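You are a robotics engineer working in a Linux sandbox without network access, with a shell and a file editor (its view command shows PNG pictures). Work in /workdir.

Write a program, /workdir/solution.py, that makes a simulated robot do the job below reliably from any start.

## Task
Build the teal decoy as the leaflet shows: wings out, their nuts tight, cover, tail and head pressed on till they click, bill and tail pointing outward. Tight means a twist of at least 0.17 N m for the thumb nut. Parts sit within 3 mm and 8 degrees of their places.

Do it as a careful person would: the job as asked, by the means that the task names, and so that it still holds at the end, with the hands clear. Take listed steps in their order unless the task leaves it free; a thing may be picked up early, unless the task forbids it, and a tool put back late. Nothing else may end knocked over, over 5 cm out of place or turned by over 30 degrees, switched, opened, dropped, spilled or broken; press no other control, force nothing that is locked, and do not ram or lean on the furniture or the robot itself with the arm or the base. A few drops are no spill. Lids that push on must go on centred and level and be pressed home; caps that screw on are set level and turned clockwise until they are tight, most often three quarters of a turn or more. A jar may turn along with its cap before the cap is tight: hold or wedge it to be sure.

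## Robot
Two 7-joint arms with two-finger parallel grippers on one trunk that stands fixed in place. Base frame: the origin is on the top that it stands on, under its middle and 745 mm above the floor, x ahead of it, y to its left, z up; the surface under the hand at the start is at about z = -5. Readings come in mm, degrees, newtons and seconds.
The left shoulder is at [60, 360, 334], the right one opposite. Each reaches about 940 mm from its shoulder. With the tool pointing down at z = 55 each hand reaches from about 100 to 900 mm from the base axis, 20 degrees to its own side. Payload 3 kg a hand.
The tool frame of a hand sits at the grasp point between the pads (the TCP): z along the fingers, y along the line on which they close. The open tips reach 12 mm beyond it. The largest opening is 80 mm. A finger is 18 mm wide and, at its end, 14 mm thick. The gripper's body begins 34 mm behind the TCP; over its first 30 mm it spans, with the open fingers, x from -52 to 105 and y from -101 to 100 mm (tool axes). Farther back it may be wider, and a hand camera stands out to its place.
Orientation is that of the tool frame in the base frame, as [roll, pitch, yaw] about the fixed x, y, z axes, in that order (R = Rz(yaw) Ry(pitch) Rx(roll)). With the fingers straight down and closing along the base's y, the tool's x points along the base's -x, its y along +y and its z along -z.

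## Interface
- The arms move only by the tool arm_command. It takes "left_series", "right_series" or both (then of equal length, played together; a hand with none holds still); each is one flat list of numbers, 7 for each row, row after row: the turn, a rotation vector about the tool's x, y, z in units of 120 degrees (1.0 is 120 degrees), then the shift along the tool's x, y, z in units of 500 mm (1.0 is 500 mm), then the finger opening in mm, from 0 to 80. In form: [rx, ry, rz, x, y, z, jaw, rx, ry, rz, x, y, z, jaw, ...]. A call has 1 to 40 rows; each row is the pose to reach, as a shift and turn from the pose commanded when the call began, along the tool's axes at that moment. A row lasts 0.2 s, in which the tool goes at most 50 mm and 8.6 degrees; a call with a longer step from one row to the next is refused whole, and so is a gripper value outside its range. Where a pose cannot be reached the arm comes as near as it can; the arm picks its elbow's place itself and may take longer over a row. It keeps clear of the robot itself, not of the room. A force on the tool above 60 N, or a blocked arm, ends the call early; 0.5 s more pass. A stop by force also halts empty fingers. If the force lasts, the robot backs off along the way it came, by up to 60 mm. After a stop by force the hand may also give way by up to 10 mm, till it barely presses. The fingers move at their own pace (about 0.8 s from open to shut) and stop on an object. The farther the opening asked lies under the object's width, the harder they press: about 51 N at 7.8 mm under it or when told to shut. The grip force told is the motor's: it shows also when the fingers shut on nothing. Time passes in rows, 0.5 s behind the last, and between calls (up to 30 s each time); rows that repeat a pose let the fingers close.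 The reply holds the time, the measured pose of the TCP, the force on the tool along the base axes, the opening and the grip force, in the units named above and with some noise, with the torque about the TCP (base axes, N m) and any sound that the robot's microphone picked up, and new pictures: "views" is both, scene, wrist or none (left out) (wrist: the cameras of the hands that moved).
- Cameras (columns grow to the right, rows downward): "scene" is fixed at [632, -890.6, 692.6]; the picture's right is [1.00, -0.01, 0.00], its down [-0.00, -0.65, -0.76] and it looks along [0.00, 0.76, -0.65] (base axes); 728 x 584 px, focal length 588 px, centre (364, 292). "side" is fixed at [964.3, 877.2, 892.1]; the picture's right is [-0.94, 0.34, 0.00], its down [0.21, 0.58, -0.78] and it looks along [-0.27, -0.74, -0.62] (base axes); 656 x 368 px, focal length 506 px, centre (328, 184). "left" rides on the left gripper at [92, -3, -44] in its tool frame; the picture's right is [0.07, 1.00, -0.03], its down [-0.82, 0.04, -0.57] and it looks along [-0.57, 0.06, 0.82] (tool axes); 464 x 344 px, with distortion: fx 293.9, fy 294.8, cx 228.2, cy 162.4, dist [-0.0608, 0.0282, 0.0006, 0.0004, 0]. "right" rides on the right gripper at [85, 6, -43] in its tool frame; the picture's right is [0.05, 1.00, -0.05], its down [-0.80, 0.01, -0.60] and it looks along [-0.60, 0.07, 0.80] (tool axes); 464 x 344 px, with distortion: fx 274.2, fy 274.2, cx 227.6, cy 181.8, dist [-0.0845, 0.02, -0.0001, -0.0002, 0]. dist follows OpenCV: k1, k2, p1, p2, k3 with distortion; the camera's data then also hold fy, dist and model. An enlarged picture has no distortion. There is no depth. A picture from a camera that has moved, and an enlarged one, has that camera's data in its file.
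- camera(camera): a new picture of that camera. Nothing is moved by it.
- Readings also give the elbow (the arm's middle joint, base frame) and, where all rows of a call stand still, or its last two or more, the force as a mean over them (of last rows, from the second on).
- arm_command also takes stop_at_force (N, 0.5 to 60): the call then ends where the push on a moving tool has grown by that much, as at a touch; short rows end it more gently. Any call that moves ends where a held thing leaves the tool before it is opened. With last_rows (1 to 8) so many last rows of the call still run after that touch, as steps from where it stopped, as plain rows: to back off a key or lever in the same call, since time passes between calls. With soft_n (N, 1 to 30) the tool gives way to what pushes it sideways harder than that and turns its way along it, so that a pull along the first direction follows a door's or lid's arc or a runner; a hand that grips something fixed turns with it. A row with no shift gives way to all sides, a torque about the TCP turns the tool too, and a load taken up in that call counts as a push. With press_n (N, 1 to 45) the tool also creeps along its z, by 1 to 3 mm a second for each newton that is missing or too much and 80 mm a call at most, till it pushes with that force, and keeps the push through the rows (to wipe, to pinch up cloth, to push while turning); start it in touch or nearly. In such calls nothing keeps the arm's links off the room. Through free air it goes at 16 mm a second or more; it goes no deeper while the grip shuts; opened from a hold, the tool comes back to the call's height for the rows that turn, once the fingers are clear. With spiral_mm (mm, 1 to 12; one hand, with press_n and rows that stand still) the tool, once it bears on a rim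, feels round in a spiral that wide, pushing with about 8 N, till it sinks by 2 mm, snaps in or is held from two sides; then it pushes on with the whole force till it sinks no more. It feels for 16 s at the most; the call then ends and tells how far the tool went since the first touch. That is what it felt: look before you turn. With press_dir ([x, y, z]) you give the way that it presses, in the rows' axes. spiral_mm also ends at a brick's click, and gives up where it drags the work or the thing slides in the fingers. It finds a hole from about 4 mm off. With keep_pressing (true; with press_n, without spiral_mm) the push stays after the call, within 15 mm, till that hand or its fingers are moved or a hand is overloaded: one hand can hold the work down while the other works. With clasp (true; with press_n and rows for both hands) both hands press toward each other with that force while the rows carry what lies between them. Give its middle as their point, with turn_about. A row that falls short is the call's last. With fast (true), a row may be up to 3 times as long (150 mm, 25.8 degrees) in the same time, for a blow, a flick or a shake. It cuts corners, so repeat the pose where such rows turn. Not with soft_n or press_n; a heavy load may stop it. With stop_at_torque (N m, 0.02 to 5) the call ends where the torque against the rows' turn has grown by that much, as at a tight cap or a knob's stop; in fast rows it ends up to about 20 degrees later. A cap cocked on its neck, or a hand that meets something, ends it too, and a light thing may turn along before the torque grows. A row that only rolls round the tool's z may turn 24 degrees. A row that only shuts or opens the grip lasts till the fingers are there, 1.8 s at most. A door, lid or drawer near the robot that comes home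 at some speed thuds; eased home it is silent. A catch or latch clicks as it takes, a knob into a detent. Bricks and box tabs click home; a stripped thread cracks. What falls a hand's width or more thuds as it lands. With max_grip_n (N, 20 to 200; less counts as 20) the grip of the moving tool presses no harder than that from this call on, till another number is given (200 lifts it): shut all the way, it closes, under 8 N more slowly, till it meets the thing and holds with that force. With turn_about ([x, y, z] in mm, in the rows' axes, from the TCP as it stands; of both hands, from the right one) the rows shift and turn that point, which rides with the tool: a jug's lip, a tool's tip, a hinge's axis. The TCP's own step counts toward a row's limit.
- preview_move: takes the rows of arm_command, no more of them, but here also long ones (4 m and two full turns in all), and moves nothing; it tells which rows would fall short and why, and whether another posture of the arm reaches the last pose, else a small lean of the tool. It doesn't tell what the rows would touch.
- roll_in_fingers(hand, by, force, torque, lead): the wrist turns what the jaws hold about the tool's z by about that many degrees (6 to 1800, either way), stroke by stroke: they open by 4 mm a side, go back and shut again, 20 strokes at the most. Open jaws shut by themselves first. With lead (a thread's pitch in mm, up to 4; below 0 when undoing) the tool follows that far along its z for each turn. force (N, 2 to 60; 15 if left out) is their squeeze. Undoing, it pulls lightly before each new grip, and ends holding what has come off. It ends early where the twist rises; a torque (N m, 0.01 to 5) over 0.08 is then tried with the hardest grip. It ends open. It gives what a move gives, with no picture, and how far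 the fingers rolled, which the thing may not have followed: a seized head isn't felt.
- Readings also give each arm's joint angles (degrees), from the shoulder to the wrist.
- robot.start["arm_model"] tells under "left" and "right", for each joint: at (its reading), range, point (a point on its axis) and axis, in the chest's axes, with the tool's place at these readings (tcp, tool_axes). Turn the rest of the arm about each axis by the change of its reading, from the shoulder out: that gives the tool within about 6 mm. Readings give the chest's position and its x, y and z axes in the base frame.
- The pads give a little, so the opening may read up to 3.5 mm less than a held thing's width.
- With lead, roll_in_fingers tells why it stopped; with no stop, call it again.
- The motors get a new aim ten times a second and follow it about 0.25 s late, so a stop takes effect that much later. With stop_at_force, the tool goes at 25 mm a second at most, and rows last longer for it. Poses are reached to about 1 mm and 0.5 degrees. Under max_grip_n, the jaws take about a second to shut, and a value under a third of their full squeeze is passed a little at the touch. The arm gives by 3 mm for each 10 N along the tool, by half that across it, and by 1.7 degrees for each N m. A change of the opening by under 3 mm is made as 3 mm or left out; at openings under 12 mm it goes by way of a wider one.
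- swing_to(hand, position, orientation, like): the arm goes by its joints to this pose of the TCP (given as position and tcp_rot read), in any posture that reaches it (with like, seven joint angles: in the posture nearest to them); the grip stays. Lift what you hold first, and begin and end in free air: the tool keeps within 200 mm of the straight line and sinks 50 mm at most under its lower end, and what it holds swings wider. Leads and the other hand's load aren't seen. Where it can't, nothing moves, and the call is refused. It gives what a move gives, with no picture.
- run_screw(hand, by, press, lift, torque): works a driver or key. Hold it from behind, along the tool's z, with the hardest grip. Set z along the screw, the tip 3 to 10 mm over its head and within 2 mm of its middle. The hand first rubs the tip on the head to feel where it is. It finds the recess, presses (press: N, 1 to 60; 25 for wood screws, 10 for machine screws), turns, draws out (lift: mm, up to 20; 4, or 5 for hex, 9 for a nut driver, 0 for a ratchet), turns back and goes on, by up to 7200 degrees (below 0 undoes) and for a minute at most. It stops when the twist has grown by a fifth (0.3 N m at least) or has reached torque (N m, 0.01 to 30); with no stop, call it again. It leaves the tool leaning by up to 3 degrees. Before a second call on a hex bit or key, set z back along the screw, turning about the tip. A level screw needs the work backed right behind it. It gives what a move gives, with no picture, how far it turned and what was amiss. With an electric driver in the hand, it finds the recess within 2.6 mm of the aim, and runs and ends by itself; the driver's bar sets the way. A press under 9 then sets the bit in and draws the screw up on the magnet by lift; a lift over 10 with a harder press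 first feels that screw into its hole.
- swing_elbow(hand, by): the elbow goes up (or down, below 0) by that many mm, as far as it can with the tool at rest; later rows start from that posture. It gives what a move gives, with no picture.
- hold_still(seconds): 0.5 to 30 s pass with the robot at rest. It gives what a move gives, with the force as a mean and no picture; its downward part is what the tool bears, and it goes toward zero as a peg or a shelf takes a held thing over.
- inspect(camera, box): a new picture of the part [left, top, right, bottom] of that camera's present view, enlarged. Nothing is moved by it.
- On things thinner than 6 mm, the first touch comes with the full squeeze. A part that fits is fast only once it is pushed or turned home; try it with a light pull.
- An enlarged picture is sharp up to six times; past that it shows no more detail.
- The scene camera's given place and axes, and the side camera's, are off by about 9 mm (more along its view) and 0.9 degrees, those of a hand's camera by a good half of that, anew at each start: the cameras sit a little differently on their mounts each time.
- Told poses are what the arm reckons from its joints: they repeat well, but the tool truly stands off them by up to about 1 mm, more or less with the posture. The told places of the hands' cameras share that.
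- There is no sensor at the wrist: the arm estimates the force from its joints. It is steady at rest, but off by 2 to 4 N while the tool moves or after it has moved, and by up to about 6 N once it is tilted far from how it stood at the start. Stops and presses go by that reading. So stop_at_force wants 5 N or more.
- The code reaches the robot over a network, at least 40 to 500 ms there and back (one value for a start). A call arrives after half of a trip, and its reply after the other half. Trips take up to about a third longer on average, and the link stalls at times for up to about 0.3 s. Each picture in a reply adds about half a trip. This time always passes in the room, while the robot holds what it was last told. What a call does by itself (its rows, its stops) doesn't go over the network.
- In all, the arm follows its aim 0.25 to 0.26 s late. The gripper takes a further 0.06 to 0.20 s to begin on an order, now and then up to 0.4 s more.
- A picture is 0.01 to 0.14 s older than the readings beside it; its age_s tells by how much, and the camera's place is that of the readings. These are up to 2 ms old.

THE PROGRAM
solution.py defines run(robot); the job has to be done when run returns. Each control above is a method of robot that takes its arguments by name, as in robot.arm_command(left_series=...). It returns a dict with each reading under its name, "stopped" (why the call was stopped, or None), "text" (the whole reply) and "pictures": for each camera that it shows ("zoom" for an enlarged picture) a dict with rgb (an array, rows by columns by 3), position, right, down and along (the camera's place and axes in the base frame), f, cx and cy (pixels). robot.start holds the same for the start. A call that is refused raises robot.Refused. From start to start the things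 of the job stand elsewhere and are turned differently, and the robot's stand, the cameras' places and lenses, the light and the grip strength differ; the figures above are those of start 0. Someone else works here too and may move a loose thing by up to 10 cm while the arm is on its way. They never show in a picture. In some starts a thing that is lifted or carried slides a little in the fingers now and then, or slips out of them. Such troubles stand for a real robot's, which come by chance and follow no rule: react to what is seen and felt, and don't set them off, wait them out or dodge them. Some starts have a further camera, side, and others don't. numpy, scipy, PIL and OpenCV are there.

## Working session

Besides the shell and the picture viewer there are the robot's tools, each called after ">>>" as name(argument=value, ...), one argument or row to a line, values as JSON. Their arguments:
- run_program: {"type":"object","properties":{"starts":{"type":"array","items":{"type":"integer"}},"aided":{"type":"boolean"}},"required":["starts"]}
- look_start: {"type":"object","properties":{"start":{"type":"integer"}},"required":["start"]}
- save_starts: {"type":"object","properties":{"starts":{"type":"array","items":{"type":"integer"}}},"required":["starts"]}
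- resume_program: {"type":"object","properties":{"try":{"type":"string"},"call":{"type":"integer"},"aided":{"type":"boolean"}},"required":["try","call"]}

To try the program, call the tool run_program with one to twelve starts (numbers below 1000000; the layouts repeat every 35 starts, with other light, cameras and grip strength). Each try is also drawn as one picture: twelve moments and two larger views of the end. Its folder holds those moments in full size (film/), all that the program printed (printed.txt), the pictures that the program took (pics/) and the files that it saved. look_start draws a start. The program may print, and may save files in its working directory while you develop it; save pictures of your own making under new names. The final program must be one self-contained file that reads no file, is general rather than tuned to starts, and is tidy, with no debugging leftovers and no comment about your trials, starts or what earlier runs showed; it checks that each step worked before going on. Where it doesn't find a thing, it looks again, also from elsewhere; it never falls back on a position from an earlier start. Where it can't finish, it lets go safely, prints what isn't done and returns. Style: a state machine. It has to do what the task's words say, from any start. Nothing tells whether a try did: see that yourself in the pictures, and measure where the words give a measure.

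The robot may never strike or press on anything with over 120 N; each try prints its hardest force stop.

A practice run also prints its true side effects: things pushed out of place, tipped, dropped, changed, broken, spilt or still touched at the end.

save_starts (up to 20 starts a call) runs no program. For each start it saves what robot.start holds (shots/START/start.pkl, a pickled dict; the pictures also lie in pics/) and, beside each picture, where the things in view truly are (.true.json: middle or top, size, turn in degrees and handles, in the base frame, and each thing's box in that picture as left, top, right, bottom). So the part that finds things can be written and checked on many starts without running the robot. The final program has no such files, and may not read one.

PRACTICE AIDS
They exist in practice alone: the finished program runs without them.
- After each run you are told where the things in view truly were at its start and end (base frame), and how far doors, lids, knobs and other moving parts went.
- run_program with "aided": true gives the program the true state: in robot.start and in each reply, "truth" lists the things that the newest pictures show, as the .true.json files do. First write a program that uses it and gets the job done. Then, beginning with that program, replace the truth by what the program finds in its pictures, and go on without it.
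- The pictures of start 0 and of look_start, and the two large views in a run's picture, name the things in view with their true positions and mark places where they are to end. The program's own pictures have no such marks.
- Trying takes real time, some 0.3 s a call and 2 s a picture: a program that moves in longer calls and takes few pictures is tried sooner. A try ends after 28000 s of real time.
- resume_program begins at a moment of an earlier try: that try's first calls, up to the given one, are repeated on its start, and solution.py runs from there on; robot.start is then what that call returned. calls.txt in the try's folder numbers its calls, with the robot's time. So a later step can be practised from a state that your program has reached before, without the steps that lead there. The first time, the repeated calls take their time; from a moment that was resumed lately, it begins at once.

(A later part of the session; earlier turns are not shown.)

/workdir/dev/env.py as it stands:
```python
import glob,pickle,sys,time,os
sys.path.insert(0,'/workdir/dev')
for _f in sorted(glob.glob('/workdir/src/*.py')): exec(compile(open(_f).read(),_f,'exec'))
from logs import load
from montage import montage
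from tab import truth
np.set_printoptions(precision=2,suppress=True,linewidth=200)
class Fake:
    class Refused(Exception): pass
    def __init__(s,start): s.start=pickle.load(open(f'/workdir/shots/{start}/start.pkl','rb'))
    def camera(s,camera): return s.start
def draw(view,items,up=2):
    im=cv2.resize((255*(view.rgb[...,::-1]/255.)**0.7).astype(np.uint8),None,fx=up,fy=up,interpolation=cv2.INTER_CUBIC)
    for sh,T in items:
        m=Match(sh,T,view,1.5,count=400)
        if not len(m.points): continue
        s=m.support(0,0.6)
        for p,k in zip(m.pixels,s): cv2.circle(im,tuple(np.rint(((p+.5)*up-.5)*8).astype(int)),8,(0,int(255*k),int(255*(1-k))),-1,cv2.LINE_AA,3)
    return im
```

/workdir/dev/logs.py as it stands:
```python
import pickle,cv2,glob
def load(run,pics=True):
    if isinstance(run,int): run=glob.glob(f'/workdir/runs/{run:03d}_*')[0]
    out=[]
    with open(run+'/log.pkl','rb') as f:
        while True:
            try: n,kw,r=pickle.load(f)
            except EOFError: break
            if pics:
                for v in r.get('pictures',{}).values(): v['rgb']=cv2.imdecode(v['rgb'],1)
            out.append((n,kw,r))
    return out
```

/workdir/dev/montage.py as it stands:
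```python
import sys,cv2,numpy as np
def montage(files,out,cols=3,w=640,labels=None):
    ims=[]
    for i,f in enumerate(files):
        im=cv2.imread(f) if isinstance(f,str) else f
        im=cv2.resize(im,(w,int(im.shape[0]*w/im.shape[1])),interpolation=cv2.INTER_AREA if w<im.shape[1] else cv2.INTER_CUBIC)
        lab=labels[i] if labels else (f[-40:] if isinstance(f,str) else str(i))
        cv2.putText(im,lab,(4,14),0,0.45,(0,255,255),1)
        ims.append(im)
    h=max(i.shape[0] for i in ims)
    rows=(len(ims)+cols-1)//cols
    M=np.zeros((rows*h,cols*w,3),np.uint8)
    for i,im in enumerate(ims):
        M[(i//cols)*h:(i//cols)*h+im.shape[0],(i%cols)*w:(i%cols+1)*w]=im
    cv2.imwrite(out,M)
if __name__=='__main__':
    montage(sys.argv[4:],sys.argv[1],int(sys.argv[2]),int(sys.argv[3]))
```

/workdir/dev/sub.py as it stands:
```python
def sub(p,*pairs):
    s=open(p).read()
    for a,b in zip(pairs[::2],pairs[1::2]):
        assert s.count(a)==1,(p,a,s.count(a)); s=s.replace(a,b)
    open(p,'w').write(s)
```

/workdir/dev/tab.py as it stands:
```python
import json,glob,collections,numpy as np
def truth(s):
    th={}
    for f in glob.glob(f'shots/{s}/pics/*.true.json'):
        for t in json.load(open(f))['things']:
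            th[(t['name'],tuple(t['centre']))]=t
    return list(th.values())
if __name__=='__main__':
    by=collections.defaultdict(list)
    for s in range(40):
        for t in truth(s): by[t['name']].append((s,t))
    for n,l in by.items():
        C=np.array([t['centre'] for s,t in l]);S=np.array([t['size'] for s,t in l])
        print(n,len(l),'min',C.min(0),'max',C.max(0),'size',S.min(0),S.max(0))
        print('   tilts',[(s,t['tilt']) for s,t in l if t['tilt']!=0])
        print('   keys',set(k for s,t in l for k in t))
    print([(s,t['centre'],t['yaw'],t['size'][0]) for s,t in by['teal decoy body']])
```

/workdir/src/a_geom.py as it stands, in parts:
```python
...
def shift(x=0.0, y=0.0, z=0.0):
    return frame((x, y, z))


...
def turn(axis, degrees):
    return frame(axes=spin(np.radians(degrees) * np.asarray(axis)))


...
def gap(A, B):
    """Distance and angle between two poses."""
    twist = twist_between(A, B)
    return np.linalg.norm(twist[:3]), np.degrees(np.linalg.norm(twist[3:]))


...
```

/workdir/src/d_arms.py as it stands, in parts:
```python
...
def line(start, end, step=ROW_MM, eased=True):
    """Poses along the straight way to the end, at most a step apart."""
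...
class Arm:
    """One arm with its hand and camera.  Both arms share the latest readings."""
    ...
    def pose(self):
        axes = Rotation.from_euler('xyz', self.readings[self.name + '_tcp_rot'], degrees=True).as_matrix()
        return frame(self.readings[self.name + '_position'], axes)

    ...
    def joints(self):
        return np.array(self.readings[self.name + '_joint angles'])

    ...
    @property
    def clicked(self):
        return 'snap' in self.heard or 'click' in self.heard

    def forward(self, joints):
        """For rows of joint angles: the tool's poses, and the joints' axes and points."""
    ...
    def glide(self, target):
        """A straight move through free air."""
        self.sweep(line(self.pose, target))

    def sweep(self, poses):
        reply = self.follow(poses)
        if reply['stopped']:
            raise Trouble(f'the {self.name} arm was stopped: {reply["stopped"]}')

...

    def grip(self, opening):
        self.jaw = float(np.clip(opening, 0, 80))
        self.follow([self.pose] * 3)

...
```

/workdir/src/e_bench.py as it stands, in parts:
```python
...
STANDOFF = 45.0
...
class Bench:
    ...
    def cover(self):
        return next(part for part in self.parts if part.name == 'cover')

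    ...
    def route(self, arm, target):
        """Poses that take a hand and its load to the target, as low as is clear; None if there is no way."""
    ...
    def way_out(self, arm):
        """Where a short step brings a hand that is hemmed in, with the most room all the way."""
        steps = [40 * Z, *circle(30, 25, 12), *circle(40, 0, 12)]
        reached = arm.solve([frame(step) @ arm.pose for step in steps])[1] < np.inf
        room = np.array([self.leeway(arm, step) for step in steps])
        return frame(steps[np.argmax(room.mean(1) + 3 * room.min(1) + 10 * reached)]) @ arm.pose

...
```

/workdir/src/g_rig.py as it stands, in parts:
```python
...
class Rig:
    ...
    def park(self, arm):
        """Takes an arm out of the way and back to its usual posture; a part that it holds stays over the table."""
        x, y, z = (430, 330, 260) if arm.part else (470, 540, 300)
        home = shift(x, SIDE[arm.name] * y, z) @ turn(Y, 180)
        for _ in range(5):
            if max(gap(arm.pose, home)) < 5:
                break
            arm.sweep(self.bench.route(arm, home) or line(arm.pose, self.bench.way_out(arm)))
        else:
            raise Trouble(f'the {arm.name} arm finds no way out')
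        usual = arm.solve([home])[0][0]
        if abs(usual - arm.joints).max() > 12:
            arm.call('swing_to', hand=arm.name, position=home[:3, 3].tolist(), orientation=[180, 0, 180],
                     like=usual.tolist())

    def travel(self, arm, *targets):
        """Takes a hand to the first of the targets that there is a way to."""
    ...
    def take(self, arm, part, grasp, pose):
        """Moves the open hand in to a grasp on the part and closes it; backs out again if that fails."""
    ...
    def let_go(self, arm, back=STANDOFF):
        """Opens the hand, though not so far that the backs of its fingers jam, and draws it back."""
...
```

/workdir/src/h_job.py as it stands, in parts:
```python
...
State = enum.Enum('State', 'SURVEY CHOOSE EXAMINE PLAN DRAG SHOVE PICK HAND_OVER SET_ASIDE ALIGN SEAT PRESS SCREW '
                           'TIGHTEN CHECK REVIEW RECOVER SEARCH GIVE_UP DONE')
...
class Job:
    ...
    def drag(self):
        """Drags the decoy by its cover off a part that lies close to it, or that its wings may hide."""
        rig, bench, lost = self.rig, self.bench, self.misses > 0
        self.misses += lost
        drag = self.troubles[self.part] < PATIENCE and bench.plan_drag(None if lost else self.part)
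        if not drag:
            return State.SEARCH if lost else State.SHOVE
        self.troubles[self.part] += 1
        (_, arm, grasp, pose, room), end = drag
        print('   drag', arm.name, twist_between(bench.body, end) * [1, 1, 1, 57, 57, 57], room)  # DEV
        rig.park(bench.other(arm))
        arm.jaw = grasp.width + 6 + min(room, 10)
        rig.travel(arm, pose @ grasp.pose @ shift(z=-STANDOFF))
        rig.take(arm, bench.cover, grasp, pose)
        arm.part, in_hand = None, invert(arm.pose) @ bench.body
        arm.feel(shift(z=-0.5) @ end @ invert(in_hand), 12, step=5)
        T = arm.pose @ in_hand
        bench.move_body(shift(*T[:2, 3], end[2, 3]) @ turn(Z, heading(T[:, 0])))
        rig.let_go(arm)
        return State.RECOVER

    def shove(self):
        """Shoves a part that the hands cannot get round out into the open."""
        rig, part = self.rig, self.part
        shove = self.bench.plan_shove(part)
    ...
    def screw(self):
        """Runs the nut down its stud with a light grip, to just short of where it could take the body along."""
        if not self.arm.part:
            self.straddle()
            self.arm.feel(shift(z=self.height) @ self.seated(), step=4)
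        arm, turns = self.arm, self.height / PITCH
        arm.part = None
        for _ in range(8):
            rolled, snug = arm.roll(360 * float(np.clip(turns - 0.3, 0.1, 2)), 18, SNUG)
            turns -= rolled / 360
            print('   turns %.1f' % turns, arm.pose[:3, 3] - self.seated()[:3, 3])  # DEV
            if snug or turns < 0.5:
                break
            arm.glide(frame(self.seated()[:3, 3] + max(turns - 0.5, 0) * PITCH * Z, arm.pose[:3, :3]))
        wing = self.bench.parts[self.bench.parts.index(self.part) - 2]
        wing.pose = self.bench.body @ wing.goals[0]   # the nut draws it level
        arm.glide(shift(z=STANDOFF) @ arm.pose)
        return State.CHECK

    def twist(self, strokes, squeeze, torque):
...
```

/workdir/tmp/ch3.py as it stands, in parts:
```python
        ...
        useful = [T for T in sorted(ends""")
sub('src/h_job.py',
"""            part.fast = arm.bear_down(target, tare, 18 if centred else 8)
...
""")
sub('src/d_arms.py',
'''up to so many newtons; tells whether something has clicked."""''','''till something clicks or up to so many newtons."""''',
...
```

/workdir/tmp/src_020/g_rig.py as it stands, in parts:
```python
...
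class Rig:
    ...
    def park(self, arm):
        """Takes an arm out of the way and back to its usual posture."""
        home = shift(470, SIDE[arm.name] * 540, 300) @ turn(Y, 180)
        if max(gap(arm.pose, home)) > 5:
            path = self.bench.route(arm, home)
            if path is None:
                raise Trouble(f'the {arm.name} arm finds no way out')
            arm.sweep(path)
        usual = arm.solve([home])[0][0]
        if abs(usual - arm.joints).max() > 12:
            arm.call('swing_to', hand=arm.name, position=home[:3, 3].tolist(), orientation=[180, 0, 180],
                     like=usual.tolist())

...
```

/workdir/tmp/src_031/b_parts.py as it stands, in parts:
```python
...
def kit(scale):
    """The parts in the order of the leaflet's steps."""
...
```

```bash
cd /workdir && grep -l "pop" runs/*/out.txt | head; cat > tmp/ch4.py <<'EOF'
import sys; sys.path.insert(0,'dev')
from sub import sub
sub('src/d_arms.py', """    def clicked(self):
        return 'snap' in self.heard or 'click' in self.heard
""", """    def clicked(self):
        \"\"\"Whether something was heard to click home, and not to pop off again.\"\"\"
        return any(sound in self.heard.split('pop')[-1] for sound in ('snap', 'click'))
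""")
sub('src/h_job.py', """        arm.jaw = grasp.width + 6 + min(room, 10)
        rig.travel(arm, pose @ grasp.pose @ shift(z=-STANDOFF))
        rig.take(arm, bench.cover, grasp, pose)
""", """        arm.jaw, arm.heard = grasp.width + 6 + min(room, 10), ''
        rig.travel(arm, pose @ grasp.pose @ shift(z=-STANDOFF))
        rig.take(arm, bench.cover, grasp, pose)
""", """        rig.let_go(arm)
        return State.RECOVER

    def shove""", """        rig.let_go(arm)
        if 'pop' in arm.heard and not arm.clicked:
            self.part, self.arm, self.fumbles, self.rounds, bench.cover.fast = bench.cover, arm, 0, 0, False
        return State.RECOVER

    def shove""")
EOF
python3 tmp/ch4.py; cat dev/build.py; cat dev/logwrap.py; ls runs/032_start229 | grep state | tr '\n' ' '
```

```text
runs/032_start229/out.txt
import glob,sys,base64,zlib
s=''.join(open(f).read() for f in sorted(glob.glob('/workdir/src/*.py')))
A=sys.argv[1:]
if not A: s=''.join(l for l in s.splitlines(True) if not l.rstrip().endswith('# DEV'))
else:
    st=[a for a in A if a.endswith('.pkl')]
    s+='\n\nimport pickle, base64, zlib\n_RESUME = '+('pickle.loads(zlib.decompress(base64.b64decode(%r)))'%base64.b64encode(zlib.compress(open(st[0],'rb').read())) if st else 'None')+'\n'
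    for f in A:
        if f not in st: s+='\n\n'+open(f'/workdir/dev/{f}.py').read()
compile(s,'solution.py','exec')
open('/workdir/solution.py','w').write(s); print(len(s.splitlines()),'lines')
# ---- development wrapper ----
import pickle as _pickle, time as _time, sys as _sys
np.set_printoptions(precision=2, suppress=True, linewidth=200, legacy='1.25')
class _Log:
    def __init__(s, robot):
        s._r = robot; s.start = robot.start; s.Refused = robot.Refused
        s._f = open('log.pkl', 'wb'); s.n = 0; s.t = 0; s._put('start', {}, robot.start)
    def _put(s, name, kw, r):
        q = dict(r); q['pictures'] = {k: dict(v, rgb=cv2.imencode('.png', v['rgb'])[1]) for k, v in r.get('pictures', {}).items()}
        _pickle.dump((name, kw, q), s._f); s._f.flush()
    def __getattr__(s, name):
        def call(**kw):
            try: r = getattr(s._r, name)(**kw)
            except s.Refused as e: s._put('refused', kw, {'text': str(e)}); raise
            s.n += 1; s._put(name, kw, r); s.t = r.get('time_s', s.t)
            if name not in ('inspect', 'camera'):
                extra = [l for l in r['text'].splitlines() if not l.startswith(('left_', 'right_', 'time_s', 'chest', 'left joints allow', 'right joints allow'))]
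                if extra: print('      [%d %s]' % (s.n, name), ' | '.join(extra)[:330])
            return r
        return call
def _traced(name):
    f = getattr(Job, name)
    def g(self):
        print('%s %s  #%d t=%.0f' % (name.upper(), self.part.name if self.part else '', self.robot.n, self.robot.t))
        b = self.bench
        if name == 'choose':
            _pickle.dump(dict(model={k: b.arms[0].readings[k] for k in ('arm_model', 'chest position', 'chest axes')}, mounts=[a.mount for a in b.arms], body=b.body, table=b.table, scale=b.hull.radius / body_shape().radius,
                parts=[(p.pose, p.mounted) for p in b.parts], fixtures=b.fixtures, spots=b.spots, leaflet=self.leaflet, n=self.robot.n), open('state_%d.pkl' % self.robot.n, 'wb'))
        if name == 'survey' and _RESUME:
            R = _RESUME; b.body, b.table, b.hull, b.parts, b.fixtures, b.spots, self.leaflet = R['body'], R['table'], b.hull.scaled(R['scale']), kit(R['scale']), R['fixtures'], R['spots'], R['leaflet']
            for a, m in zip(b.arms, R['mounts']): a.mount[:] = m
            for p, (T, m) in zip(b.parts, R['parts']): p.pose, p.mounted, p.fast = T, m, p.fast or m
            return State.CHOOSE
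        return f(self)
    setattr(Job, name, g)
for _s in State:
    if hasattr(Job, _s.name.lower()): _traced(_s.name.lower())
_run = run
def run(robot):
    log = _Log(robot)
    if _RESUME: log.start = {**_RESUME['model'], **robot.start}; log.n = _RESUME['n']
    t = _time.time()
    out = _sys.stdout; _sys.stdout = open('out.txt', 'w', buffering=1)
    try:
        _run(log)
    finally:
        _sys.stdout = out; L = open('out.txt').readlines()
        print('troubles %d | %s | real %.0f cpu %.0f MB %d' % (sum(l.startswith('Trouble') for l in L), L[-1].strip()[-200:], _time.time() - t, _time.process_time(), __import__('resource').getrusage(0).ru_maxrss // 1024))
state_109.pkl state_133.pkl state_156.pkl state_173.pkl state_188.pkl state_194.pkl state_219.pkl state_247.pkl state_308.pkl state_347.pkl state_394.pkl state_461.pkl state_543.pkl state_595.pkl state_61.pkl state_660.pkl state_696.pkl state_737.pkl state_774.pkl state_85.pkl 
```

```bash
cd /workdir && python3 dev/build.py logwrap runs/032_start229/state_543.pkl && sed -n 540,546p runs/032_start229/calls.txt | cut -c1-150
```

```text
2194 lines
540 1468.2 s inspect
541 1468.4 s inspect
542 1468.7 s inspect
543 1468.9 s inspect
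544 1488.9 s arm_command
545 1489.0 s inspect
546 1495.2 s arm_command
```

>>> resume_program(
  try="032_start229",
  call=543,
)

```text
start 229: the program ran to its end; ended at 1856 s after 134 calls; force stops 0; side effects: none; picture: runs/033_start229/film.png
truly, at the start (base frame, mm): teal decoy body middle [653.0, 22.0, 44.0], turned -155.0 degrees; decoy battery pack middle [691.0, 245.0, 35.0], turned 84.0 degrees; wing motor middle [594.0, 418.0, 18.0], turned -135.0 degrees; remote receiver middle [642.0, 233.0, 24.0], turned 137.0 degrees; decoy wing middle [586.0, -343.0, 13.0], turned 8.0 degrees; decoy wing middle [562.0, -215.0, 15.0], turned -83.0 degrees; back cover middle [571.0, 278.0, 18.0], turned -132.0 degrees; thumb nut middle [687.0, -351.0, 2.0], turned 22.0 degrees; thumb nut middle [687.0, -267.0, 15.0], turned -107.0 degrees; decoy tail middle [459.0, 282.0, 22.0], turned -161.0 degrees; decoy head middle [460.0, 182.0, 24.0], turned 105.0 degrees; wing board middle [599.0, -250.0, 5.0], turned 103.0 degrees; orange parts board middle [552.0, 287.0, 1.0], turned 105.0 degrees; decoy leaflet middle [194.0, -38.0, 127.0], turned 88.0 degrees
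truly, at the end (base frame, mm): teal decoy body middle [524.0, -49.0, 44.0], turned -158.0 degrees; decoy battery pack middle [549.0, -38.0, 49.0], turned 22.0 degrees; wing motor middle [516.0, -52.0, 55.0], turned 22.0 degrees; remote receiver middle [488.0, -64.0, 60.0], turned 22.0 degrees; decoy wing middle [567.0, -158.0, 75.0], turned -158.0 degrees; decoy wing middle [480.0, 60.0, 72.0], turned -158.0 degrees; back cover middle [523.0, -49.0, 72.0], turned -158.0 degrees; thumb nut middle [547.0, -87.0, 89.0], turned 13.0 degrees; thumb nut middle [514.0, -5.0, 90.0], turned -146.0 degrees; decoy tail middle [459.0, 282.0, 22.0], turned -161.0 degrees; decoy head middle [734.0, -114.0, 13.0], turned 21.0 degrees; wing board middle [599.0, -250.0, 5.0], turned 103.0 degrees
troubles 11 | Trouble: the left arm finds no way out | real 364 cpu 35 MB 362
```

```bash
cd /workdir && cut -c1-220 runs/033_start229/out.txt
```

```text
SURVEY   #545 t=0
CHOOSE   #545 t=0
EXAMINE left nut  #545 t=0
   examined 0.75 [624.75 151.28   2.73] 0.1
PLAN left nut  #549 t=1482
DRAG left nut  #549 t=1482
   drag left [-129.9   -75.      0.      0.     -0.     59.69] 3.3308002374978116
   took 50.8 51.3 [-2.3  1.9 -1. ] [0.72 0.33]
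RECOVER left nut  #557 t=1514
   body anew [0.45 0.25 0.45 0.25 0.25 0.44 0.45 0.24] [ 0.86 -0.46 -0.04  0.   -0.01 -0.66]
SEARCH left nut  #565 t=1538
   found head 0.59 [ 734.3  -112.69   14.48] 94
   found tail 0.71 [459.88 281.75  23.29] 2
   found left nut 0.54 [625.35 152.06   3.42] 2
CHOOSE left nut  #597 t=1574
EXAMINE left nut  #597 t=1574
   examined 0.79 [624.61 151.36   2.93] 0.2
PLAN left nut  #601 t=1596
   plan False [('left', 0.7, 7.2, 0), ('left', 0.8, 5.9, 0)]
PICK left nut  #601 t=1596
   last look 0.82 [ 0.07 -0.23 -0.03  0.03  0.   -0.08]
   took 23.2 24.7 [-1.4  0.3 -1.1] [0.47 0.06]
   lifted [0.2 0.5 2.8]
ALIGN left nut  #608 t=1611
   body merit 0.58 [ 0.08 -0.55  0.1  -0.    0.   -0.01]
   body merit 0.61 [-0.7   0.31 -0.07  0.   -0.    0.07]
   held merit - 0.71 [ 0.17 -0.53  0.07 -0.14  0.22 -0.03]
SEAT left nut  #613 t=1621
      [614 arm_command] stopped in row 17 (left hand): the force on the tool changed by as much as was asked; the commanded pose now lies on the row's line, as far along as the tool got
   short 6.3 [-2.   1.3 -1.3] [-0.09  0.24  6.27]
SCREW left nut  #616 t=1632
      [617 roll_in_fingers] fingers rolled: 720.0 | strokes: 6
   turns 4.3 [-1.29  1.54  4.57]
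      [619 roll_in_fingers] fingers rolled: 720.0 | strokes: 6
   turns 2.3 [0.01 3.74 2.57]
      [621 roll_in_fingers] fingers rolled: 710.0 | strokes: 5
   turns 0.3 [1.11 3.74 0.67]
CHECK left nut  #622 t=1794
Trouble: the left arm finds no way out
RECOVER left nut  #627 t=1800
Trouble: the left arm finds no way out
RECOVER left nut  #632 t=1807
      [635 arm_command] left hand out of reach, approached as far as the arm can: row 2 (row 2: joint 7 at its end (1 is at the shoulder); short by 21.0 mm and 0.0 degrees)
      [636 arm_command] left hand out of reach, approached as far as the arm can: row 1 (row 1: joint 7 at its end (1 is at the shoulder); short by 18.0 mm and 0.0 degrees)
      [637 arm_command] left hand out of reach, approached as far as the arm can: row 1 (row 1: joint 7 at its end (1 is at the shoulder); short by 18.0 mm and 0.0 degrees)
Trouble: the left arm finds no way out
RECOVER left nut  #637 t=1813
      [638 arm_command] left hand out of reach, approached as far as the arm can: row 1 (row 1: joint 7 at its end (1 is at the shoulder); short by 18.0 mm and 0.0 degrees)
      [639 arm_command] left hand out of reach, approached as far as the arm can: row 1 (row 1: joint 7 at its end (1 is at the shoulder); short by 18.0 mm and 0.0 degrees)
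      [640 arm_command] left hand out of reach, approached as far as the arm can: row 1 (row 1: joint 7 at its end (1 is at the shoulder); short by 18.0 mm and 0.0 degrees)
      [641 arm_command] left hand out of reach, approached as far as the arm can: row 1 (row 1: joint 7 at its end (1 is at the shoulder); short by 18.0 mm and 0.0 degrees)
      [642 arm_command] left hand out of reach, approached as far as the arm can: row 1 (row 1: joint 7 at its end (1 is at the shoulder); short by 18.0 mm and 0.0 degrees)
Trouble: the left arm finds no way out
RECOVER left nut  #642 t=1818
      [643 arm_command] left hand out of reach, approached as far as the arm can: row 1 (row 1: joint 7 at its end (1 is at the shoulder); short by 18.0 mm and 0.0 degrees)
      [644 arm_command] left hand out of reach, approached as far as the arm can: row 1 (row 1: joint 7 at its end (1 is at the shoulder); short by 18.0 mm and 0.0 degrees)
      [645 arm_command] left hand out of reach, approached as far as the arm can: row 1 (row 1: joint 7 at its end (1 is at the shoulder); short by 18.0 mm and 0.0 degrees)
      [646 arm_command] left hand out of reach, approached as far as the arm can: row 1 (row 1: joint 7 at its end (1 is at the shoulder); short by 18.0 mm and 0.0 degrees)
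      [647 arm_command] left hand out of reach, approached as far as the arm can: row 1 (row 1: joint 7 at its end (1 is at the shoulder); short by 18.0 mm and 0.0 degrees)
Trouble: the left arm finds no way out
RECOVER left nut  #647 t=1824
      [648 arm_command] left hand out of reach, approached as far as the arm can: row 1 (row 1: joint 7 at its end (1 is at the shoulder); short by 18.0 mm and 0.0 degrees)
      [649 arm_command] left hand out of reach, approached as far as the arm can: row 1 (row 1: joint 7 at its end (1 is at the shoulder); short by 18.0 mm and 0.0 degrees)
      [650 arm_command] left hand out of reach, approached as far as the arm can: row 1 (row 1: joint 7 at its end (1 is at the shoulder); short by 18.0 mm and 0.0 degrees)
      [651 arm_command] left hand out of reach, approached as far as the arm can: row 1 (row 1: joint 7 at its end (1 is at the shoulder); short by 18.0 mm and 0.0 degrees)
      [652 arm_command] left hand out of reach, approached as far as the arm can: row 1 (row 1: joint 7 at its end (1 is at the shoulder); short by 18.0 mm and 0.0 degrees)
Trouble: the left arm finds no way out
RECOVER left nut  #652 t=1829
      [653 arm_command] left hand out of reach, approached as far as the arm can: row 1 (row 1: joint 7 at its end (1 is at the shoulder); short by 18.0 mm and 0.0 degrees)
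      [654 arm_command] left hand out of reach, approached as far as the arm can: row 1 (row 1: joint 7 at its end (1 is at the shoulder); short by 18.0 mm and 0.0 degrees)
      [655 arm_command] left hand out of reach, approached as far as the arm can: row 1 (row 1: joint 7 at its end (1 is at the shoulder); short by 18.0 mm and 0.0 degrees)
      [656 arm_command] left hand out of reach, approached as far as the arm can: row 1 (row 1: joint 7 at its end (1 is at the shoulder); short by 19.0 mm and 0.0 degrees)
      [657 arm_command] left hand out of reach, approached as far as the arm can: row 1 (row 1: joint 7 at its end (1 is at the shoulder); short by 19.0 mm and 0.0 degrees)
Trouble: the left arm finds no way out
RECOVER left nut  #657 t=1835
      [658 arm_command] left hand out of reach, approached as far as the arm can: row 1 (row 1: joint 7 at its end (1 is at the shoulder); short by 18.0 mm and 0.0 degrees)
      [659 arm_command] left hand out of reach, approached as far as the arm can: row 1 (row 1: joint 7 at its end (1 is at the shoulder); short by 19.0 mm and 0.0 degrees)
      [660 arm_command] left hand out of reach, approached as far as the arm can: row 1 (row 1: joint 7 at its end (1 is at the shoulder); short by 18.0 mm and 0.0 degrees)
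      [661 arm_command] left hand out of reach, approached as far as the arm can: row 1 (row 1: joint 7 at its end (1 is at the shoulder); short by 18.0 mm and 0.0 degrees)
      [662 arm_command] left hand out of reach, approached as far as the arm can: row 1 (row 1: joint 7 at its end (1 is at the shoulder); short by 18.0 mm and 0.0 degrees)
Trouble: the left arm finds no way out
RECOVER left nut  #662 t=1841
      [663 arm_command] left hand out of reach, approached as far as the arm can: row 1 (row 1: joint 7 at its end (1 is at the shoulder); short by 18.0 mm and 0.0 degrees)
      [664 arm_command] left hand out of reach, approached as far as the arm can: row 1 (row 1: joint 7 at its end (1 is at the shoulder); short by 19.0 mm and 0.0 degrees)
      [665 arm_command] left hand out of reach, approached as far as the arm can: row 1 (row 1: joint 7 at its end (1 is at the shoulder); short by 18.0 mm and 0.0 degrees)
      [666 arm_command] left hand out of reach, approached as far as the arm can: row 1 (row 1: joint 7 at its end (1 is at the shoulder); short by 19.0 mm and 0.0 degrees)
      [667 arm_command] left hand out of reach, approached as far as the arm can: row 1 (row 1: joint 7 at its end (1 is at the shoulder); short by 19.0 mm and 0.0 degrees)
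Trouble: the left arm finds no way out
RECOVER left nut  #667 t=1846
      [668 arm_command] left hand out of reach, approached as far as the arm can: row 1 (row 1: joint 7 at its end (1 is at the shoulder); short by 19.0 mm and 0.0 degrees)
      [669 arm_command] left hand out of reach, approached as far as the arm can: row 1 (row 1: joint 7 at its end (1 is at the shoulder); short by 19.0 mm and 0.0 degrees)
      [670 arm_command] left hand out of reach, approached as far as the arm can: row 1 (row 1: joint 7 at its end (1 is at the shoulder); short by 19.0 mm and 0.0 degrees)
      [671 arm_command] left hand out of reach, approached as far as the arm can: row 1 (row 1: joint 7 at its end (1 is at the shoulder); short by 19.0 mm and 0.0 degrees)
      [672 arm_command] left hand out of reach, approached as far as the arm can: row 1 (row 1: joint 7 at its end (1 is at the shoulder); short by 19.0 mm and 0.0 degrees)
Trouble: the left arm finds no way out
GIVE_UP left nut  #672 t=1851
Not done: left nut, tail, head
      [673 arm_command] left hand out of reach, approached as far as the arm can: row 1 (row 1: joint 7 at its end (1 is at the shoulder); short by 19.0 mm and 0.0 degrees)
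      [674 arm_command] left hand out of reach, approached as far as the arm can: row 1 (row 1: joint 7 at its end (1 is at the shoulder); short by 19.0 mm and 0.0 degrees)
      [675 arm_command] left hand out of reach, approached as far as the arm can: row 1 (row 1: joint 7 at its end (1 is at the shoulder); short by 19.0 mm and 0.0 degrees)
      [676 arm_command] left hand out of reach, approached as far as the arm can: row 1 (row 1: joint 7 at its end (1 is at the shoulder); short by 19.0 mm and 0.0 degrees)
      [677 arm_command] left hand out of reach, approached as far as the arm can: row 1 (row 1: joint 7 at its end (1 is at the shoulder); short by 19.0 mm and 0.0 degrees)
Trouble: the left arm finds no way out
```

View /workdir/runs/033_start229/film.png

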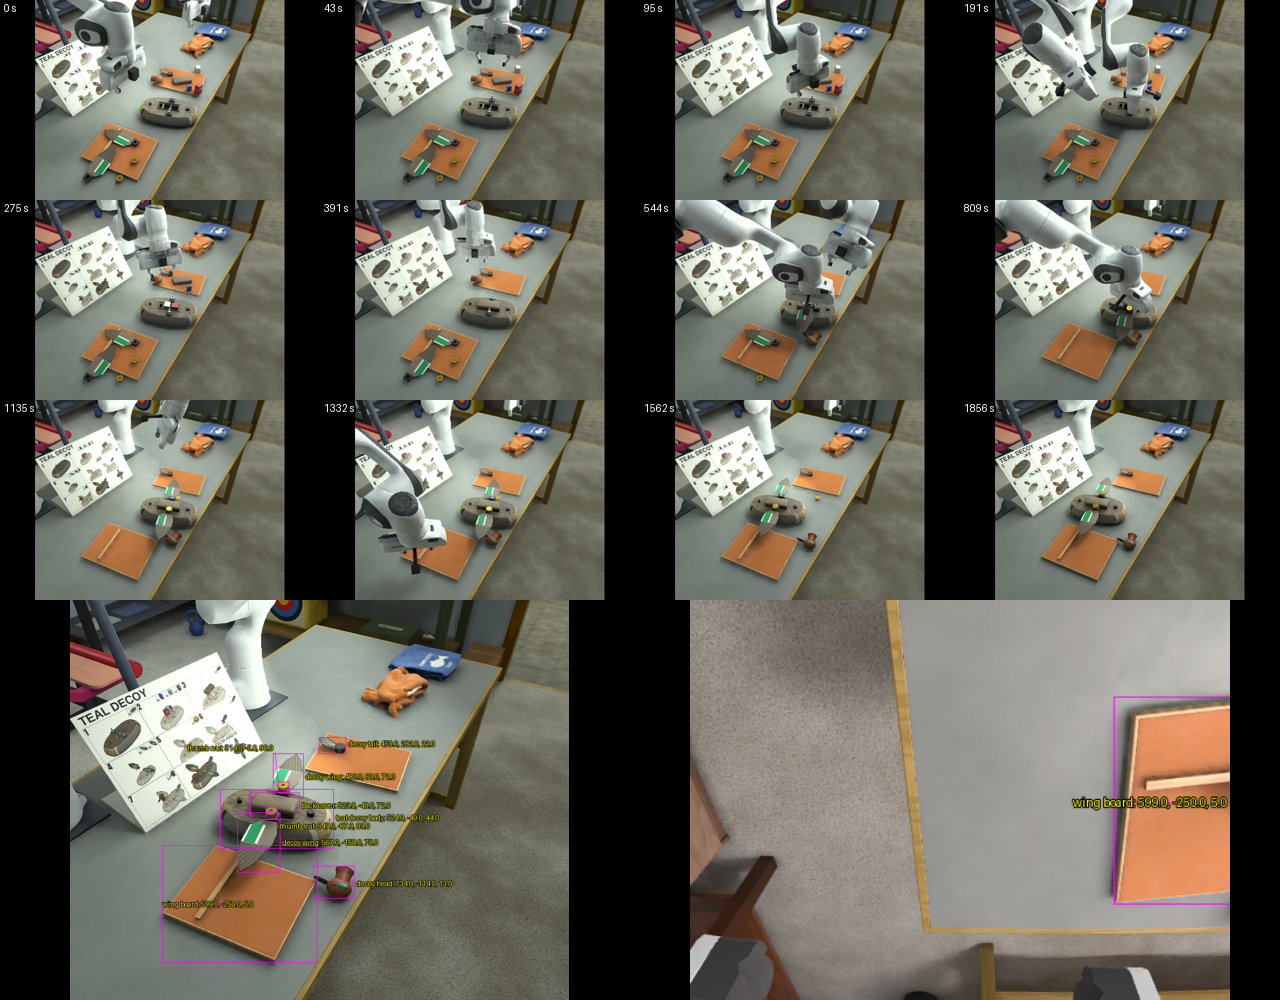

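```bash
cd /workdir && cat dev/st.py; cat > dev/t51.py <<'EOF'
import sys,numpy as np
from logs import load
L=[l for l in load('runs/'+sys.argv[1],False) if l[0]!='refused']
off=int(sys.argv[4]) if len(sys.argv)>4 else 0
for k in range(int(sys.argv[2])-off,int(sys.argv[3])-off):
    n,kw,r=L[k]
    if n in('inspect','camera'): continue
    print(k+off,n,r['left_position'],r['left_tcp_rot'],r['left_joint angles'])
EOF
python3 dev/t51.py 033_start229 606 640 543; python3 -c "
import pickle;R=pickle.load(open('runs/032_start229/state_543.pkl','rb'));print(R['model']['arm_model']['left']['range'])"
```

```text
from env import *
def restore(path):
    R=pickle.load(open(path,'rb')); run=os.path.dirname(path); L=load(run,False)
    class F:
        class Refused(Exception): pass
        start=pickle.load(open(run+'/log.pkl','rb'))[2]
        def camera(s,camera): return s.start
    for v in F.start['pictures'].values(): v['rgb']=cv2.imdecode(v['rgb'],1)
    job=Job(F()); b=job.bench
    b.body,b.table,b.hull,b.parts,b.fixtures,b.spots,job.leaflet=R['body'],R['table'],b.hull.scaled(R['scale']),kit(R['scale']),R['fixtures'],R['spots'],R['leaflet']
    for a,m in zip(b.arms,R['mounts']): a.mount[:]=m
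    for p,(T,m) in zip(b.parts,R['parts']): p.pose,p.mounted=T,m
    for n,kw,r in [l for l in L[1:] if l[0]!='refused'][:R['n']]: b.arms[0].readings.update(r)
    return job,b,L
def topview(b,path='tmp/v.png',extra=()):
    im=np.full((600,1300,3),255,np.uint8); px=lambda P:np.c_[650-P[:,1],850-P[:,0]].astype(np.int32)
    for (u,v),r in zip(px(b.spots),b.spots[:,3]):
        if r>0: cv2.circle(im,(int(u),int(v)),int(1+r/12),(0,170,0) if r>50 else (150,220,150),-1)
    for u,v in px(b.fixtures[::3]): cv2.circle(im,(int(u),int(v)),0,(0,140,255))
    for k,(sh,T) in enumerate(b.things()+list(extra)):
        for s in sh.solids: cv2.polylines(im,[cv2.convexHull(px(carry(T,s.rings.reshape(-1,3))))],True,(0,0,0) if k<len(b.things()) else (0,0,255))
    cv2.imwrite(path,cv2.resize(im,None,fx=.75,fy=.75,interpolation=cv2.INTER_AREA))
606 arm_command [624.3, 151.2, 14.5] [-179.9, -0.2, 111.0] [4.8, 41.0, 14.7, 112.5, -20.1, 29.2, -35.3]
607 arm_command [623.9, 151.2, 59.9] [-179.9, -0.3, 111.0] [3.1, 35.1, 16.9, 114.5, -18.1, 33.2, -36.7]
608 arm_command [560.5, 151.6, 69.9] [-179.9, -0.2, 111.0] [2.9, 26.9, 18.2, 127.7, -17.8, 28.0, -33.9]
609 arm_command [512.6, -8.4, 140.6] [179.9, -0.1, 83.9] [10.4, 24.6, 29.1, 119.7, -18.6, 39.9, -44.4]
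610 arm_command [512.7, -8.1, 140.7] [179.9, 0.0, 83.9] [10.4, 24.6, 29.1, 119.7, -18.5, 39.9, -44.4]
613 arm_command [513.8, -8.6, 137.4] [-179.8, 0.3, 83.9] [10.3, 25.2, 29.2, 119.4, -18.3, 39.8, -44.7]
614 arm_command [513.0, -8.1, 108.0] [-179.9, 0.3, 83.9] [11.7, 28.5, 27.2, 119.4, -20.9, 36.6, -43.0]
615 arm_command [513.1, -8.1, 108.0] [-179.9, 0.3, 83.9] [11.7, 28.5, 27.2, 119.5, -20.9, 36.6, -43.0]
616 swing_to [513.1, -8.1, 108.0] [-179.9, 0.3, 83.9] [11.7, 28.5, 27.2, 119.5, -20.9, 36.6, -43.0]
617 roll_in_fingers [511.8, -6.8, 106.3] [-179.9, 0.9, 83.2] [12.9, 28.0, 25.7, 120.2, -19.1, 35.4, -45.1]
618 arm_command [512.8, -8.2, 105.8] [-179.9, 0.9, 83.2] [13.1, 28.3, 25.6, 119.8, -19.2, 35.5, -45.0]
619 roll_in_fingers [513.1, -4.6, 104.3] [179.5, 0.7, 82.4] [13.4, 28.0, 25.0, 120.5, -19.7, 34.6, -45.5]
620 arm_command [513.2, -8.1, 103.1] [179.5, 0.7, 82.4] [13.8, 28.4, 24.9, 120.0, -19.9, 34.8, -45.2]
621 roll_in_fingers [514.2, -4.6, 102.4] [-179.8, -0.7, -87.7] [-13.5, 41.8, 53.4, 117.5, -48.3, 45.1, -198.1]
622 arm_command [513.9, -4.2, 147.3] [-179.8, -0.7, -87.7] [-17.5, 37.5, 58.8, 118.2, -43.4, 48.5, -200.8]
623 arm_command [514.0, -3.7, 187.7] [-179.7, -0.8, -87.8] [-21.3, 33.9, 63.9, 118.1, -39.1, 51.8, -203.4]
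624 arm_command [514.2, -4.0, 227.7] [-179.7, -0.8, -87.8] [-26.6, 33.2, 71.2, 116.8, -37.8, 56.9, -204.0]
625 arm_command [513.7, -4.3, 267.7] [-179.7, -0.8, -87.8] [-31.8, 35.4, 79.4, 114.5, -39.2, 63.4, -202.9]
626 arm_command [513.8, -3.9, 308.3] [-179.7, -0.8, -87.8] [-35.0, 37.0, 85.7, 111.5, -39.6, 69.6, -202.6]
627 arm_command [513.5, -4.7, 347.7] [-179.7, -0.8, -87.8] [-36.3, 38.9, 90.8, 107.9, -40.2, 75.8, -202.1]
628 arm_command [514.0, -4.5, 388.4] [-179.7, -0.8, -87.8] [-36.7, 37.5, 93.4, 103.6, -37.9, 80.5, -203.5]
629 arm_command [513.2, -5.1, 428.0] [-179.7, -0.8, -87.9] [-35.9, 38.0, 96.2, 98.6, -37.7, 86.1, -203.7]
630 arm_command [513.6, -4.3, 468.1] [-179.7, -0.8, -87.8] [-34.4, 36.4, 96.9, 92.7, -36.0, 91.1, -205.0]
631 arm_command [513.5, -4.1, 507.8] [-179.8, -0.8, -87.8] [-31.5, 34.8, 96.3, 85.7, -34.7, 96.3, -206.5]
632 arm_command [513.2, -4.4, 548.1] [-179.8, -0.8, -87.8] [-26.6, 33.2, 94.1, 77.3, -33.9, 102.0, -208.0]
633 arm_command [513.6, -4.8, 587.9] [-179.8, -0.9, -87.8] [-18.5, 34.2, 91.9, 66.2, -36.6, 109.6, -208.6]
634 arm_command [513.6, -4.4, 628.2] [-179.8, -0.8, -87.9] [-5.0, 39.3, 93.8, 49.5, -48.1, 121.5, -208.8]
635 arm_command [512.9, -4.3, 646.6] [-179.4, -1.0, -87.9] [10.8, 52.6, 123.8, 36.6, -89.4, 137.5, -208.5]
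636 arm_command [511.5, -4.0, 648.4] [-179.3, -1.0, -87.9] [11.5, 52.0, 123.2, 35.5, -89.6, 137.6, -209.1]
637 arm_command [511.2, -3.3, 649.4] [-179.3, -1.0, -87.9] [11.5, 51.8, 123.2, 35.4, -89.6, 137.7, -209.1]
638 arm_command [510.1, -2.8, 651.9] [-179.1, -1.4, -87.9] [10.7, 51.9, 123.8, 36.4, -89.1, 137.4, -208.5]
639 arm_command [509.8, -2.9, 653.0] [-179.1, -1.4, -87.9] [11.3, 51.5, 123.3, 35.3, -89.4, 137.5, -209.0]
[[-164.0, 164.0], [-99.0, 99.0], [-164.0, 164.0], [6.0, 174.0], [-164.0, 164.0], [-33.0, 179.0], [-209.0, 119.0]]
```

```bash
cd /workdir && sed -n 1,110p src/a_geom.py; grep -n "leeway" src/*.py; grep -h "roll_in_fingers\]" runs/03[12]*/out.txt | awk '{print $5, $8}' | sort -n | uniq -c | awk '$2>50' | tr '\n' ';'
```

```text
"""Builds the teal decoy: electronics, cover, wings, thumb nuts, tail and head, in the leaflet's order.

Every thing is found by fitting its shape to the edges in the hand cameras' pictures.  The state machine
(Job, at the end) surveys the table and then takes each part through

    CHOOSE > EXAMINE > PLAN > PICK > ALIGN > SEAT > CHECK,

with HAND_OVER, SET_ASIDE, DRAG or SHOVE for a part that lies badly, and with PRESS or SCREW and TIGHTEN until
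it is fast.  Any trouble leads to RECOVER and SEARCH, which look again, and too many troubles to GIVE_UP.

Lengths are in mm, angles in degrees unless said otherwise, and poses are 4 x 4 matrices in the base frame.
"""
import collections
import enum
import functools
import itertools

import cv2
import numpy as np
from scipy.optimize import least_squares
from scipy.spatial import cKDTree
from scipy.spatial.distance import cdist
from scipy.spatial.transform import Rotation

HANDS = ('left', 'right')
SIDE = {'left': 1, 'right': -1}
X, Y, Z = np.eye(3)


# ---------------------------------------------------------------- poses

def unit(v):
    v = np.asarray(v, float)
    return v / np.maximum(np.linalg.norm(v, axis=-1, keepdims=True), 1e-12)


def frame(position=(0, 0, 0), axes=None):
    T = np.eye(4)
    T[:3, 3] = position
    if axes is not None:
        T[:3, :3] = axes
    return T


def shift(x=0.0, y=0.0, z=0.0):
    return frame((x, y, z))


def spin(radians):
    return cv2.Rodrigues(np.asarray(radians, float))[0]


def turn(axis, degrees):
    return frame(axes=spin(np.radians(degrees) * np.asarray(axis)))


def invert(T):
    return frame(-T[:3, :3].T @ T[:3, 3], T[:3, :3].T)


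def carry(T, points):
    return np.asarray(points, float) @ T[:3, :3].T + T[:3, 3]


def rotvec(R):
    return Rotation.from_matrix(R[:3, :3]).as_rotvec()


def nudge(T, twist):
    """Shifts a pose and turns it (radians) about its own origin, both along the base axes."""
    return frame(T[:3, 3] + twist[:3], spin(twist[3:]) @ T[:3, :3])


def twist_between(A, B):
    return np.r_[B[:3, 3] - A[:3, 3], rotvec(B[:3, :3] @ A[:3, :3].T)]


def gap(A, B):
    """Distance and angle between two poses."""
    twist = twist_between(A, B)
    return np.linalg.norm(twist[:3]), np.degrees(np.linalg.norm(twist[3:]))


def heading(v):
    return np.degrees(np.arctan2(v[1], v[0]))


def lean(v):
    """Angle of a unit vector from straight up."""
    return np.degrees(np.arccos(np.clip(v[2], -1, 1)))


def wrap(degrees, period=360):
    return (degrees + period / 2) % period - period / 2


def spread(xy, z, tilt, yaw):
    """Standard deviations of a twist."""
    return np.r_[xy, xy, z, np.radians([tilt, tilt, yaw])]


# ---------------------------------------------------------------- shapes

SOFT = 0.1   # weight of a rounded edge, whose place in a picture depends on the light
# For each tint, the mix of red, green and blue that it has more of than what lies around it.
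CONTRAST = {'black': (-1, 0, 0.65), 'ink': (-1, -1, -1), 'red': (0.7, -1, 0), 'blue': (-1, 0, 0.7),
            'green': (-1, 0.7, 0), 'label': (0, 1, 0)}


class Solid:
src/e_bench.py:122:    def leeway(self, arm, step):
src/e_bench.py:132:        room = np.array([self.leeway(arm, step) for step in steps])
src/f_find.py:102:        (hue, leeway), hues = HUES[part.colour], read(self.hues[view], pixels)
src/f_find.py:104:        return (np.linalg.norm((hues - hue) / leeway, axis=-1) < 1.3) & ~bare
src/f_find.py:125:        hue, leeway = HUES[part.colour]
src/f_find.py:126:        miss = (((np.median(np.vstack(hues), 0) - hue) / leeway) ** 2).sum()
src/g_rig.py:177:            if self.bench.leeway(arm, step).min() > 10 and arm.solve([frame(step) @ arm.pose])[1][0] < np.inf:
src/h_job.py:213:        lifts = (step for step in (30 * Z - 15 * arm.pose[:3, 2], 25 * Z) if bench.leeway(arm, step).min() > 1)
      1 103.0 2;      1 157.0 3;      1 226.0 4;      1 251.0 3;      1 262.0 3;      1 277.0 4;      1 319.0 3;      1 343.0 6;      1 369.0 5;      1 397.0 5;      1 417.0 4;      1 441.0 5;      1 447.0 8;      1 448.0 7;      1 482.0 5;      1 483.0 5;      1 551.0 7;      1 554.0 6;      1 566.0 6;      1 595.0 6;      1 619.0 5;      1 621.0 6;      1 632.0 6;      1 655.0 5;     32 720.0 5;     31 720.0 6;      2 720.0 7;
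```

```bash
cd /workdir && cat > dev/t52.py <<'EOF'
import sys,glob,numpy as np
from logs import load
out=[]
for run in sorted(glob.glob('runs/03[12]_*')):
    L=[l for l in load(run,False) if l[0]!='refused']
    for k,(n,kw,r) in enumerate(L):
        if n=='roll_in_fingers' and kw['by']>50 and not (L[k+2][0]=='roll_in_fingers'):
            q=r[kw['hand']+'_joint angles']; out.append((round(q[6]),round(q[2])))
print(sorted(out))
EOF
python3 dev/t52.py
```

```text
[(-154, 49), (-117, 38), (-56, 18), (-55, 18), (-54, 28), (-42, 19), (-35, 15), (-35, 17), (-32, 16), (-23, 1), (-21, -4), (-10, 13), (-4, -1), (-2, 9), (1, -10), (10, 8), (19, 11), (23, 3), (28, -4), (34, 2), (54, -1), (57, -6), (59, -3), (90, -16), (97, -12), (113, -12), (118, -17), (119, -12)]
```

```bash
cd /workdir && cat > tmp/ch5.py <<'EOF'
import sys; sys.path.insert(0,'dev')
from sub import sub
sub('src/d_arms.py', """    def grip(self, opening):
""", """    def unwind(self):
        \"\"\"Rolls the tool by up to a quarter turn, away from the wrist's stop.\"\"\"
        slack = np.clip(self.limits[:, 6].mean() - self.joints[6], -90, 90)
        self.glide(self.pose @ turn(Z, slack * np.sign(self.axes[6] @ self.tool[:3, 2])))

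    def grip(self, opening):
""")
sub('src/h_job.py', """   # the nut draws it level
        arm.glide(shift(z=STANDOFF) @ arm.pose)
""", """   # the nut draws it level
        arm.glide(shift(z=STANDOFF) @ arm.pose)
        arm.unwind()
""")
sub('src/g_rig.py', """            if max(gap(arm.pose, home)) < 5:
                break
            arm.sweep(self.bench.route(arm, home) or line(arm.pose, self.bench.way_out(arm)))
        else:
            raise Trouble""", """            if max(gap(arm.pose, home)) > 5:
                arm.sweep(self.bench.route(arm, home) or line(arm.pose, self.bench.way_out(arm)))
        if arm.pose[2, 3] < z - 5:
            raise Trouble""")
EOF
python3 tmp/ch5.py; python3 dev/build.py logwrap runs/033_start229/state_597.pkl; sed -n 593,600p runs/033_start229/calls.txt
```

```text
2199 lines
593 1574.5 s arm_command
594 1574.6 s inspect
595 1574.9 s inspect
596 1575.1 s inspect
597 1575.3 s inspect
598 1590.3 s arm_command
599 1590.5 s inspect
600 1596.3 s arm_command
```

```bash
cd /workdir && cat > tmp/mk.py <<'EOF'
import sys; sys.path.insert(0,'dev')
from env import *
R=pickle.load(open('runs/033_start229/state_597.pkl','rb'))
P=kit(R['scale']); R['parts'][7]=(R['body']@P[7].goals[0],True); R['n']=622
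pickle.dump(R,open('tmp/s622.pkl','wb'))
EOF
python3 tmp/mk.py; python3 dev/build.py logwrap tmp/s622.pkl; sed -n 620,624p runs/033_start229/calls.txt
```

```text
2199 lines
620 1746.8 s arm_command
621 1792.8 s roll_in_fingers
622 1793.9 s arm_command
623 1795.3 s arm_command
624 1796.6 s arm_command
```

>>> resume_program(
  try="033_start229",
  call=622,
)

```text
start 229: the program ran to its end; ended at 2005 s after 80 calls; force stops 0; side effects: none; picture: runs/034_start229/film.png
truly, at the start (base frame, mm): teal decoy body middle [653.0, 22.0, 44.0], turned -155.0 degrees; decoy battery pack middle [691.0, 245.0, 35.0], turned 84.0 degrees; wing motor middle [594.0, 418.0, 18.0], turned -135.0 degrees; remote receiver middle [642.0, 233.0, 24.0], turned 137.0 degrees; decoy wing middle [586.0, -343.0, 13.0], turned 8.0 degrees; decoy wing middle [562.0, -215.0, 15.0], turned -83.0 degrees; back cover middle [571.0, 278.0, 18.0], turned -132.0 degrees; thumb nut middle [687.0, -351.0, 2.0], turned 22.0 degrees; thumb nut middle [687.0, -267.0, 15.0], turned -107.0 degrees; decoy tail middle [459.0, 282.0, 22.0], turned -161.0 degrees; decoy head middle [460.0, 182.0, 24.0], turned 105.0 degrees; wing board middle [599.0, -250.0, 5.0], turned 103.0 degrees; orange parts board middle [552.0, 287.0, 1.0], turned 105.0 degrees; decoy leaflet middle [194.0, -38.0, 127.0], turned 88.0 degrees
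truly, at the end (base frame, mm): teal decoy body middle [523.0, -48.0, 44.0], turned -159.0 degrees; decoy wing middle [566.0, -158.0, 75.0], turned -159.0 degrees; decoy wing middle [480.0, 61.0, 72.0], turned -159.0 degrees; back cover middle [522.0, -49.0, 72.0], turned -159.0 degrees; thumb nut middle [546.0, -87.0, 89.0], turned 13.0 degrees; thumb nut middle [514.0, -4.0, 90.0], turned -146.0 degrees; decoy tail middle [418.0, -89.0, 75.0], turned -159.0 degrees; decoy head middle [621.0, -10.0, 92.0], turned -158.0 degrees; orange t-shirt middle [458.0, 677.0, 22.0], its own corners (two of the hem, then the upper outer ends) [[519.0, 556.0, -4.0], [463.0, 777.0, -4.0], [367.0, 661.0, -1.0], [425.0, 596.0, -4.0]], the middle of its top edge [378.0, 692.0, 8.0], 18% lying open; orange parts board middle [552.0, 287.0, 1.0], turned 105.0 degrees; wing board middle [599.0, -250.0, 5.0], turned 103.0 degrees
troubles 0 | The decoy is built. | real 206 cpu 9 MB 129
```

```bash
cd /workdir && python3 dev/t51.py 034_start229 622 640 622; cat > dev/exp_pop.py <<'EOF'
_feel0 = Arm.feel
def _feel1(self, target, force=8.0, step=2.0):
    r = _feel0(self, target, force, step)
    if force == 12 and step == 5: self.heard += 'pop'
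    return r
Arm.feel = _feel1
EOF
python3 dev/build.py logwrap exp_pop runs/032_start229/state_543.pkl
```

```text
622 start [513.8, -4.3, 147.5] [-179.8, -0.7, -87.7] [-17.5, 37.5, 58.8, 118.2, -43.4, 48.5, -200.8]
625 arm_command [513.8, -4.3, 187.8] [-179.7, -0.8, -87.8] [-21.2, 34.0, 63.8, 118.0, -39.1, 51.8, -203.4]
626 arm_command [513.8, -4.0, 228.1] [-179.7, -0.8, -87.8] [-26.7, 33.3, 71.4, 116.8, -38.0, 56.9, -203.9]
627 arm_command [514.4, -4.0, 268.0] [-179.7, -0.8, -87.8] [-31.9, 35.5, 79.5, 114.4, -39.3, 63.5, -202.9]
628 arm_command [513.8, -3.9, 307.9] [-179.7, -0.8, -87.8] [-34.9, 36.9, 85.6, 111.6, -39.5, 69.5, -202.7]
629 arm_command [514.1, -4.2, 348.0] [-179.7, -0.8, -87.8] [-36.3, 38.9, 90.8, 107.8, -40.2, 75.8, -202.1]
630 swing_to [469.6, 540.3, 300.1] [-179.8, -0.1, 179.9] [-21.2, -14.9, -2.5, 140.0, -0.6, 55.1, -23.4]
631 arm_command [481.0, 292.6, 141.6] [179.0, -0.2, 21.4] [9.4, 0.4, -0.4, 152.0, 1.8, 27.0, -151.1]
633 arm_command [436.5, 317.1, 136.9] [179.1, 10.1, 121.1] [6.8, -6.2, 1.2, 163.3, 25.3, 17.4, -74.7]
635 arm_command [481.6, 289.8, 68.2] [180.0, 0.2, 19.6] [4.3, 13.6, 4.4, 150.3, -3.4, 16.3, -148.6]
637 arm_command [482.4, 290.5, 68.2] [180.0, 0.3, 19.6] [4.2, 13.7, 4.4, 150.2, -3.4, 16.4, -148.7]
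638 arm_command [482.7, 289.9, 23.7] [180.0, 0.3, 19.6] [5.3, 22.2, 2.9, 148.1, -5.6, 10.0, -146.8]
639 arm_command [482.8, 289.9, 23.8] [180.0, 0.3, 20.0] [5.4, 22.2, 2.8, 148.1, -5.6, 10.0, -146.5]
2207 lines
```

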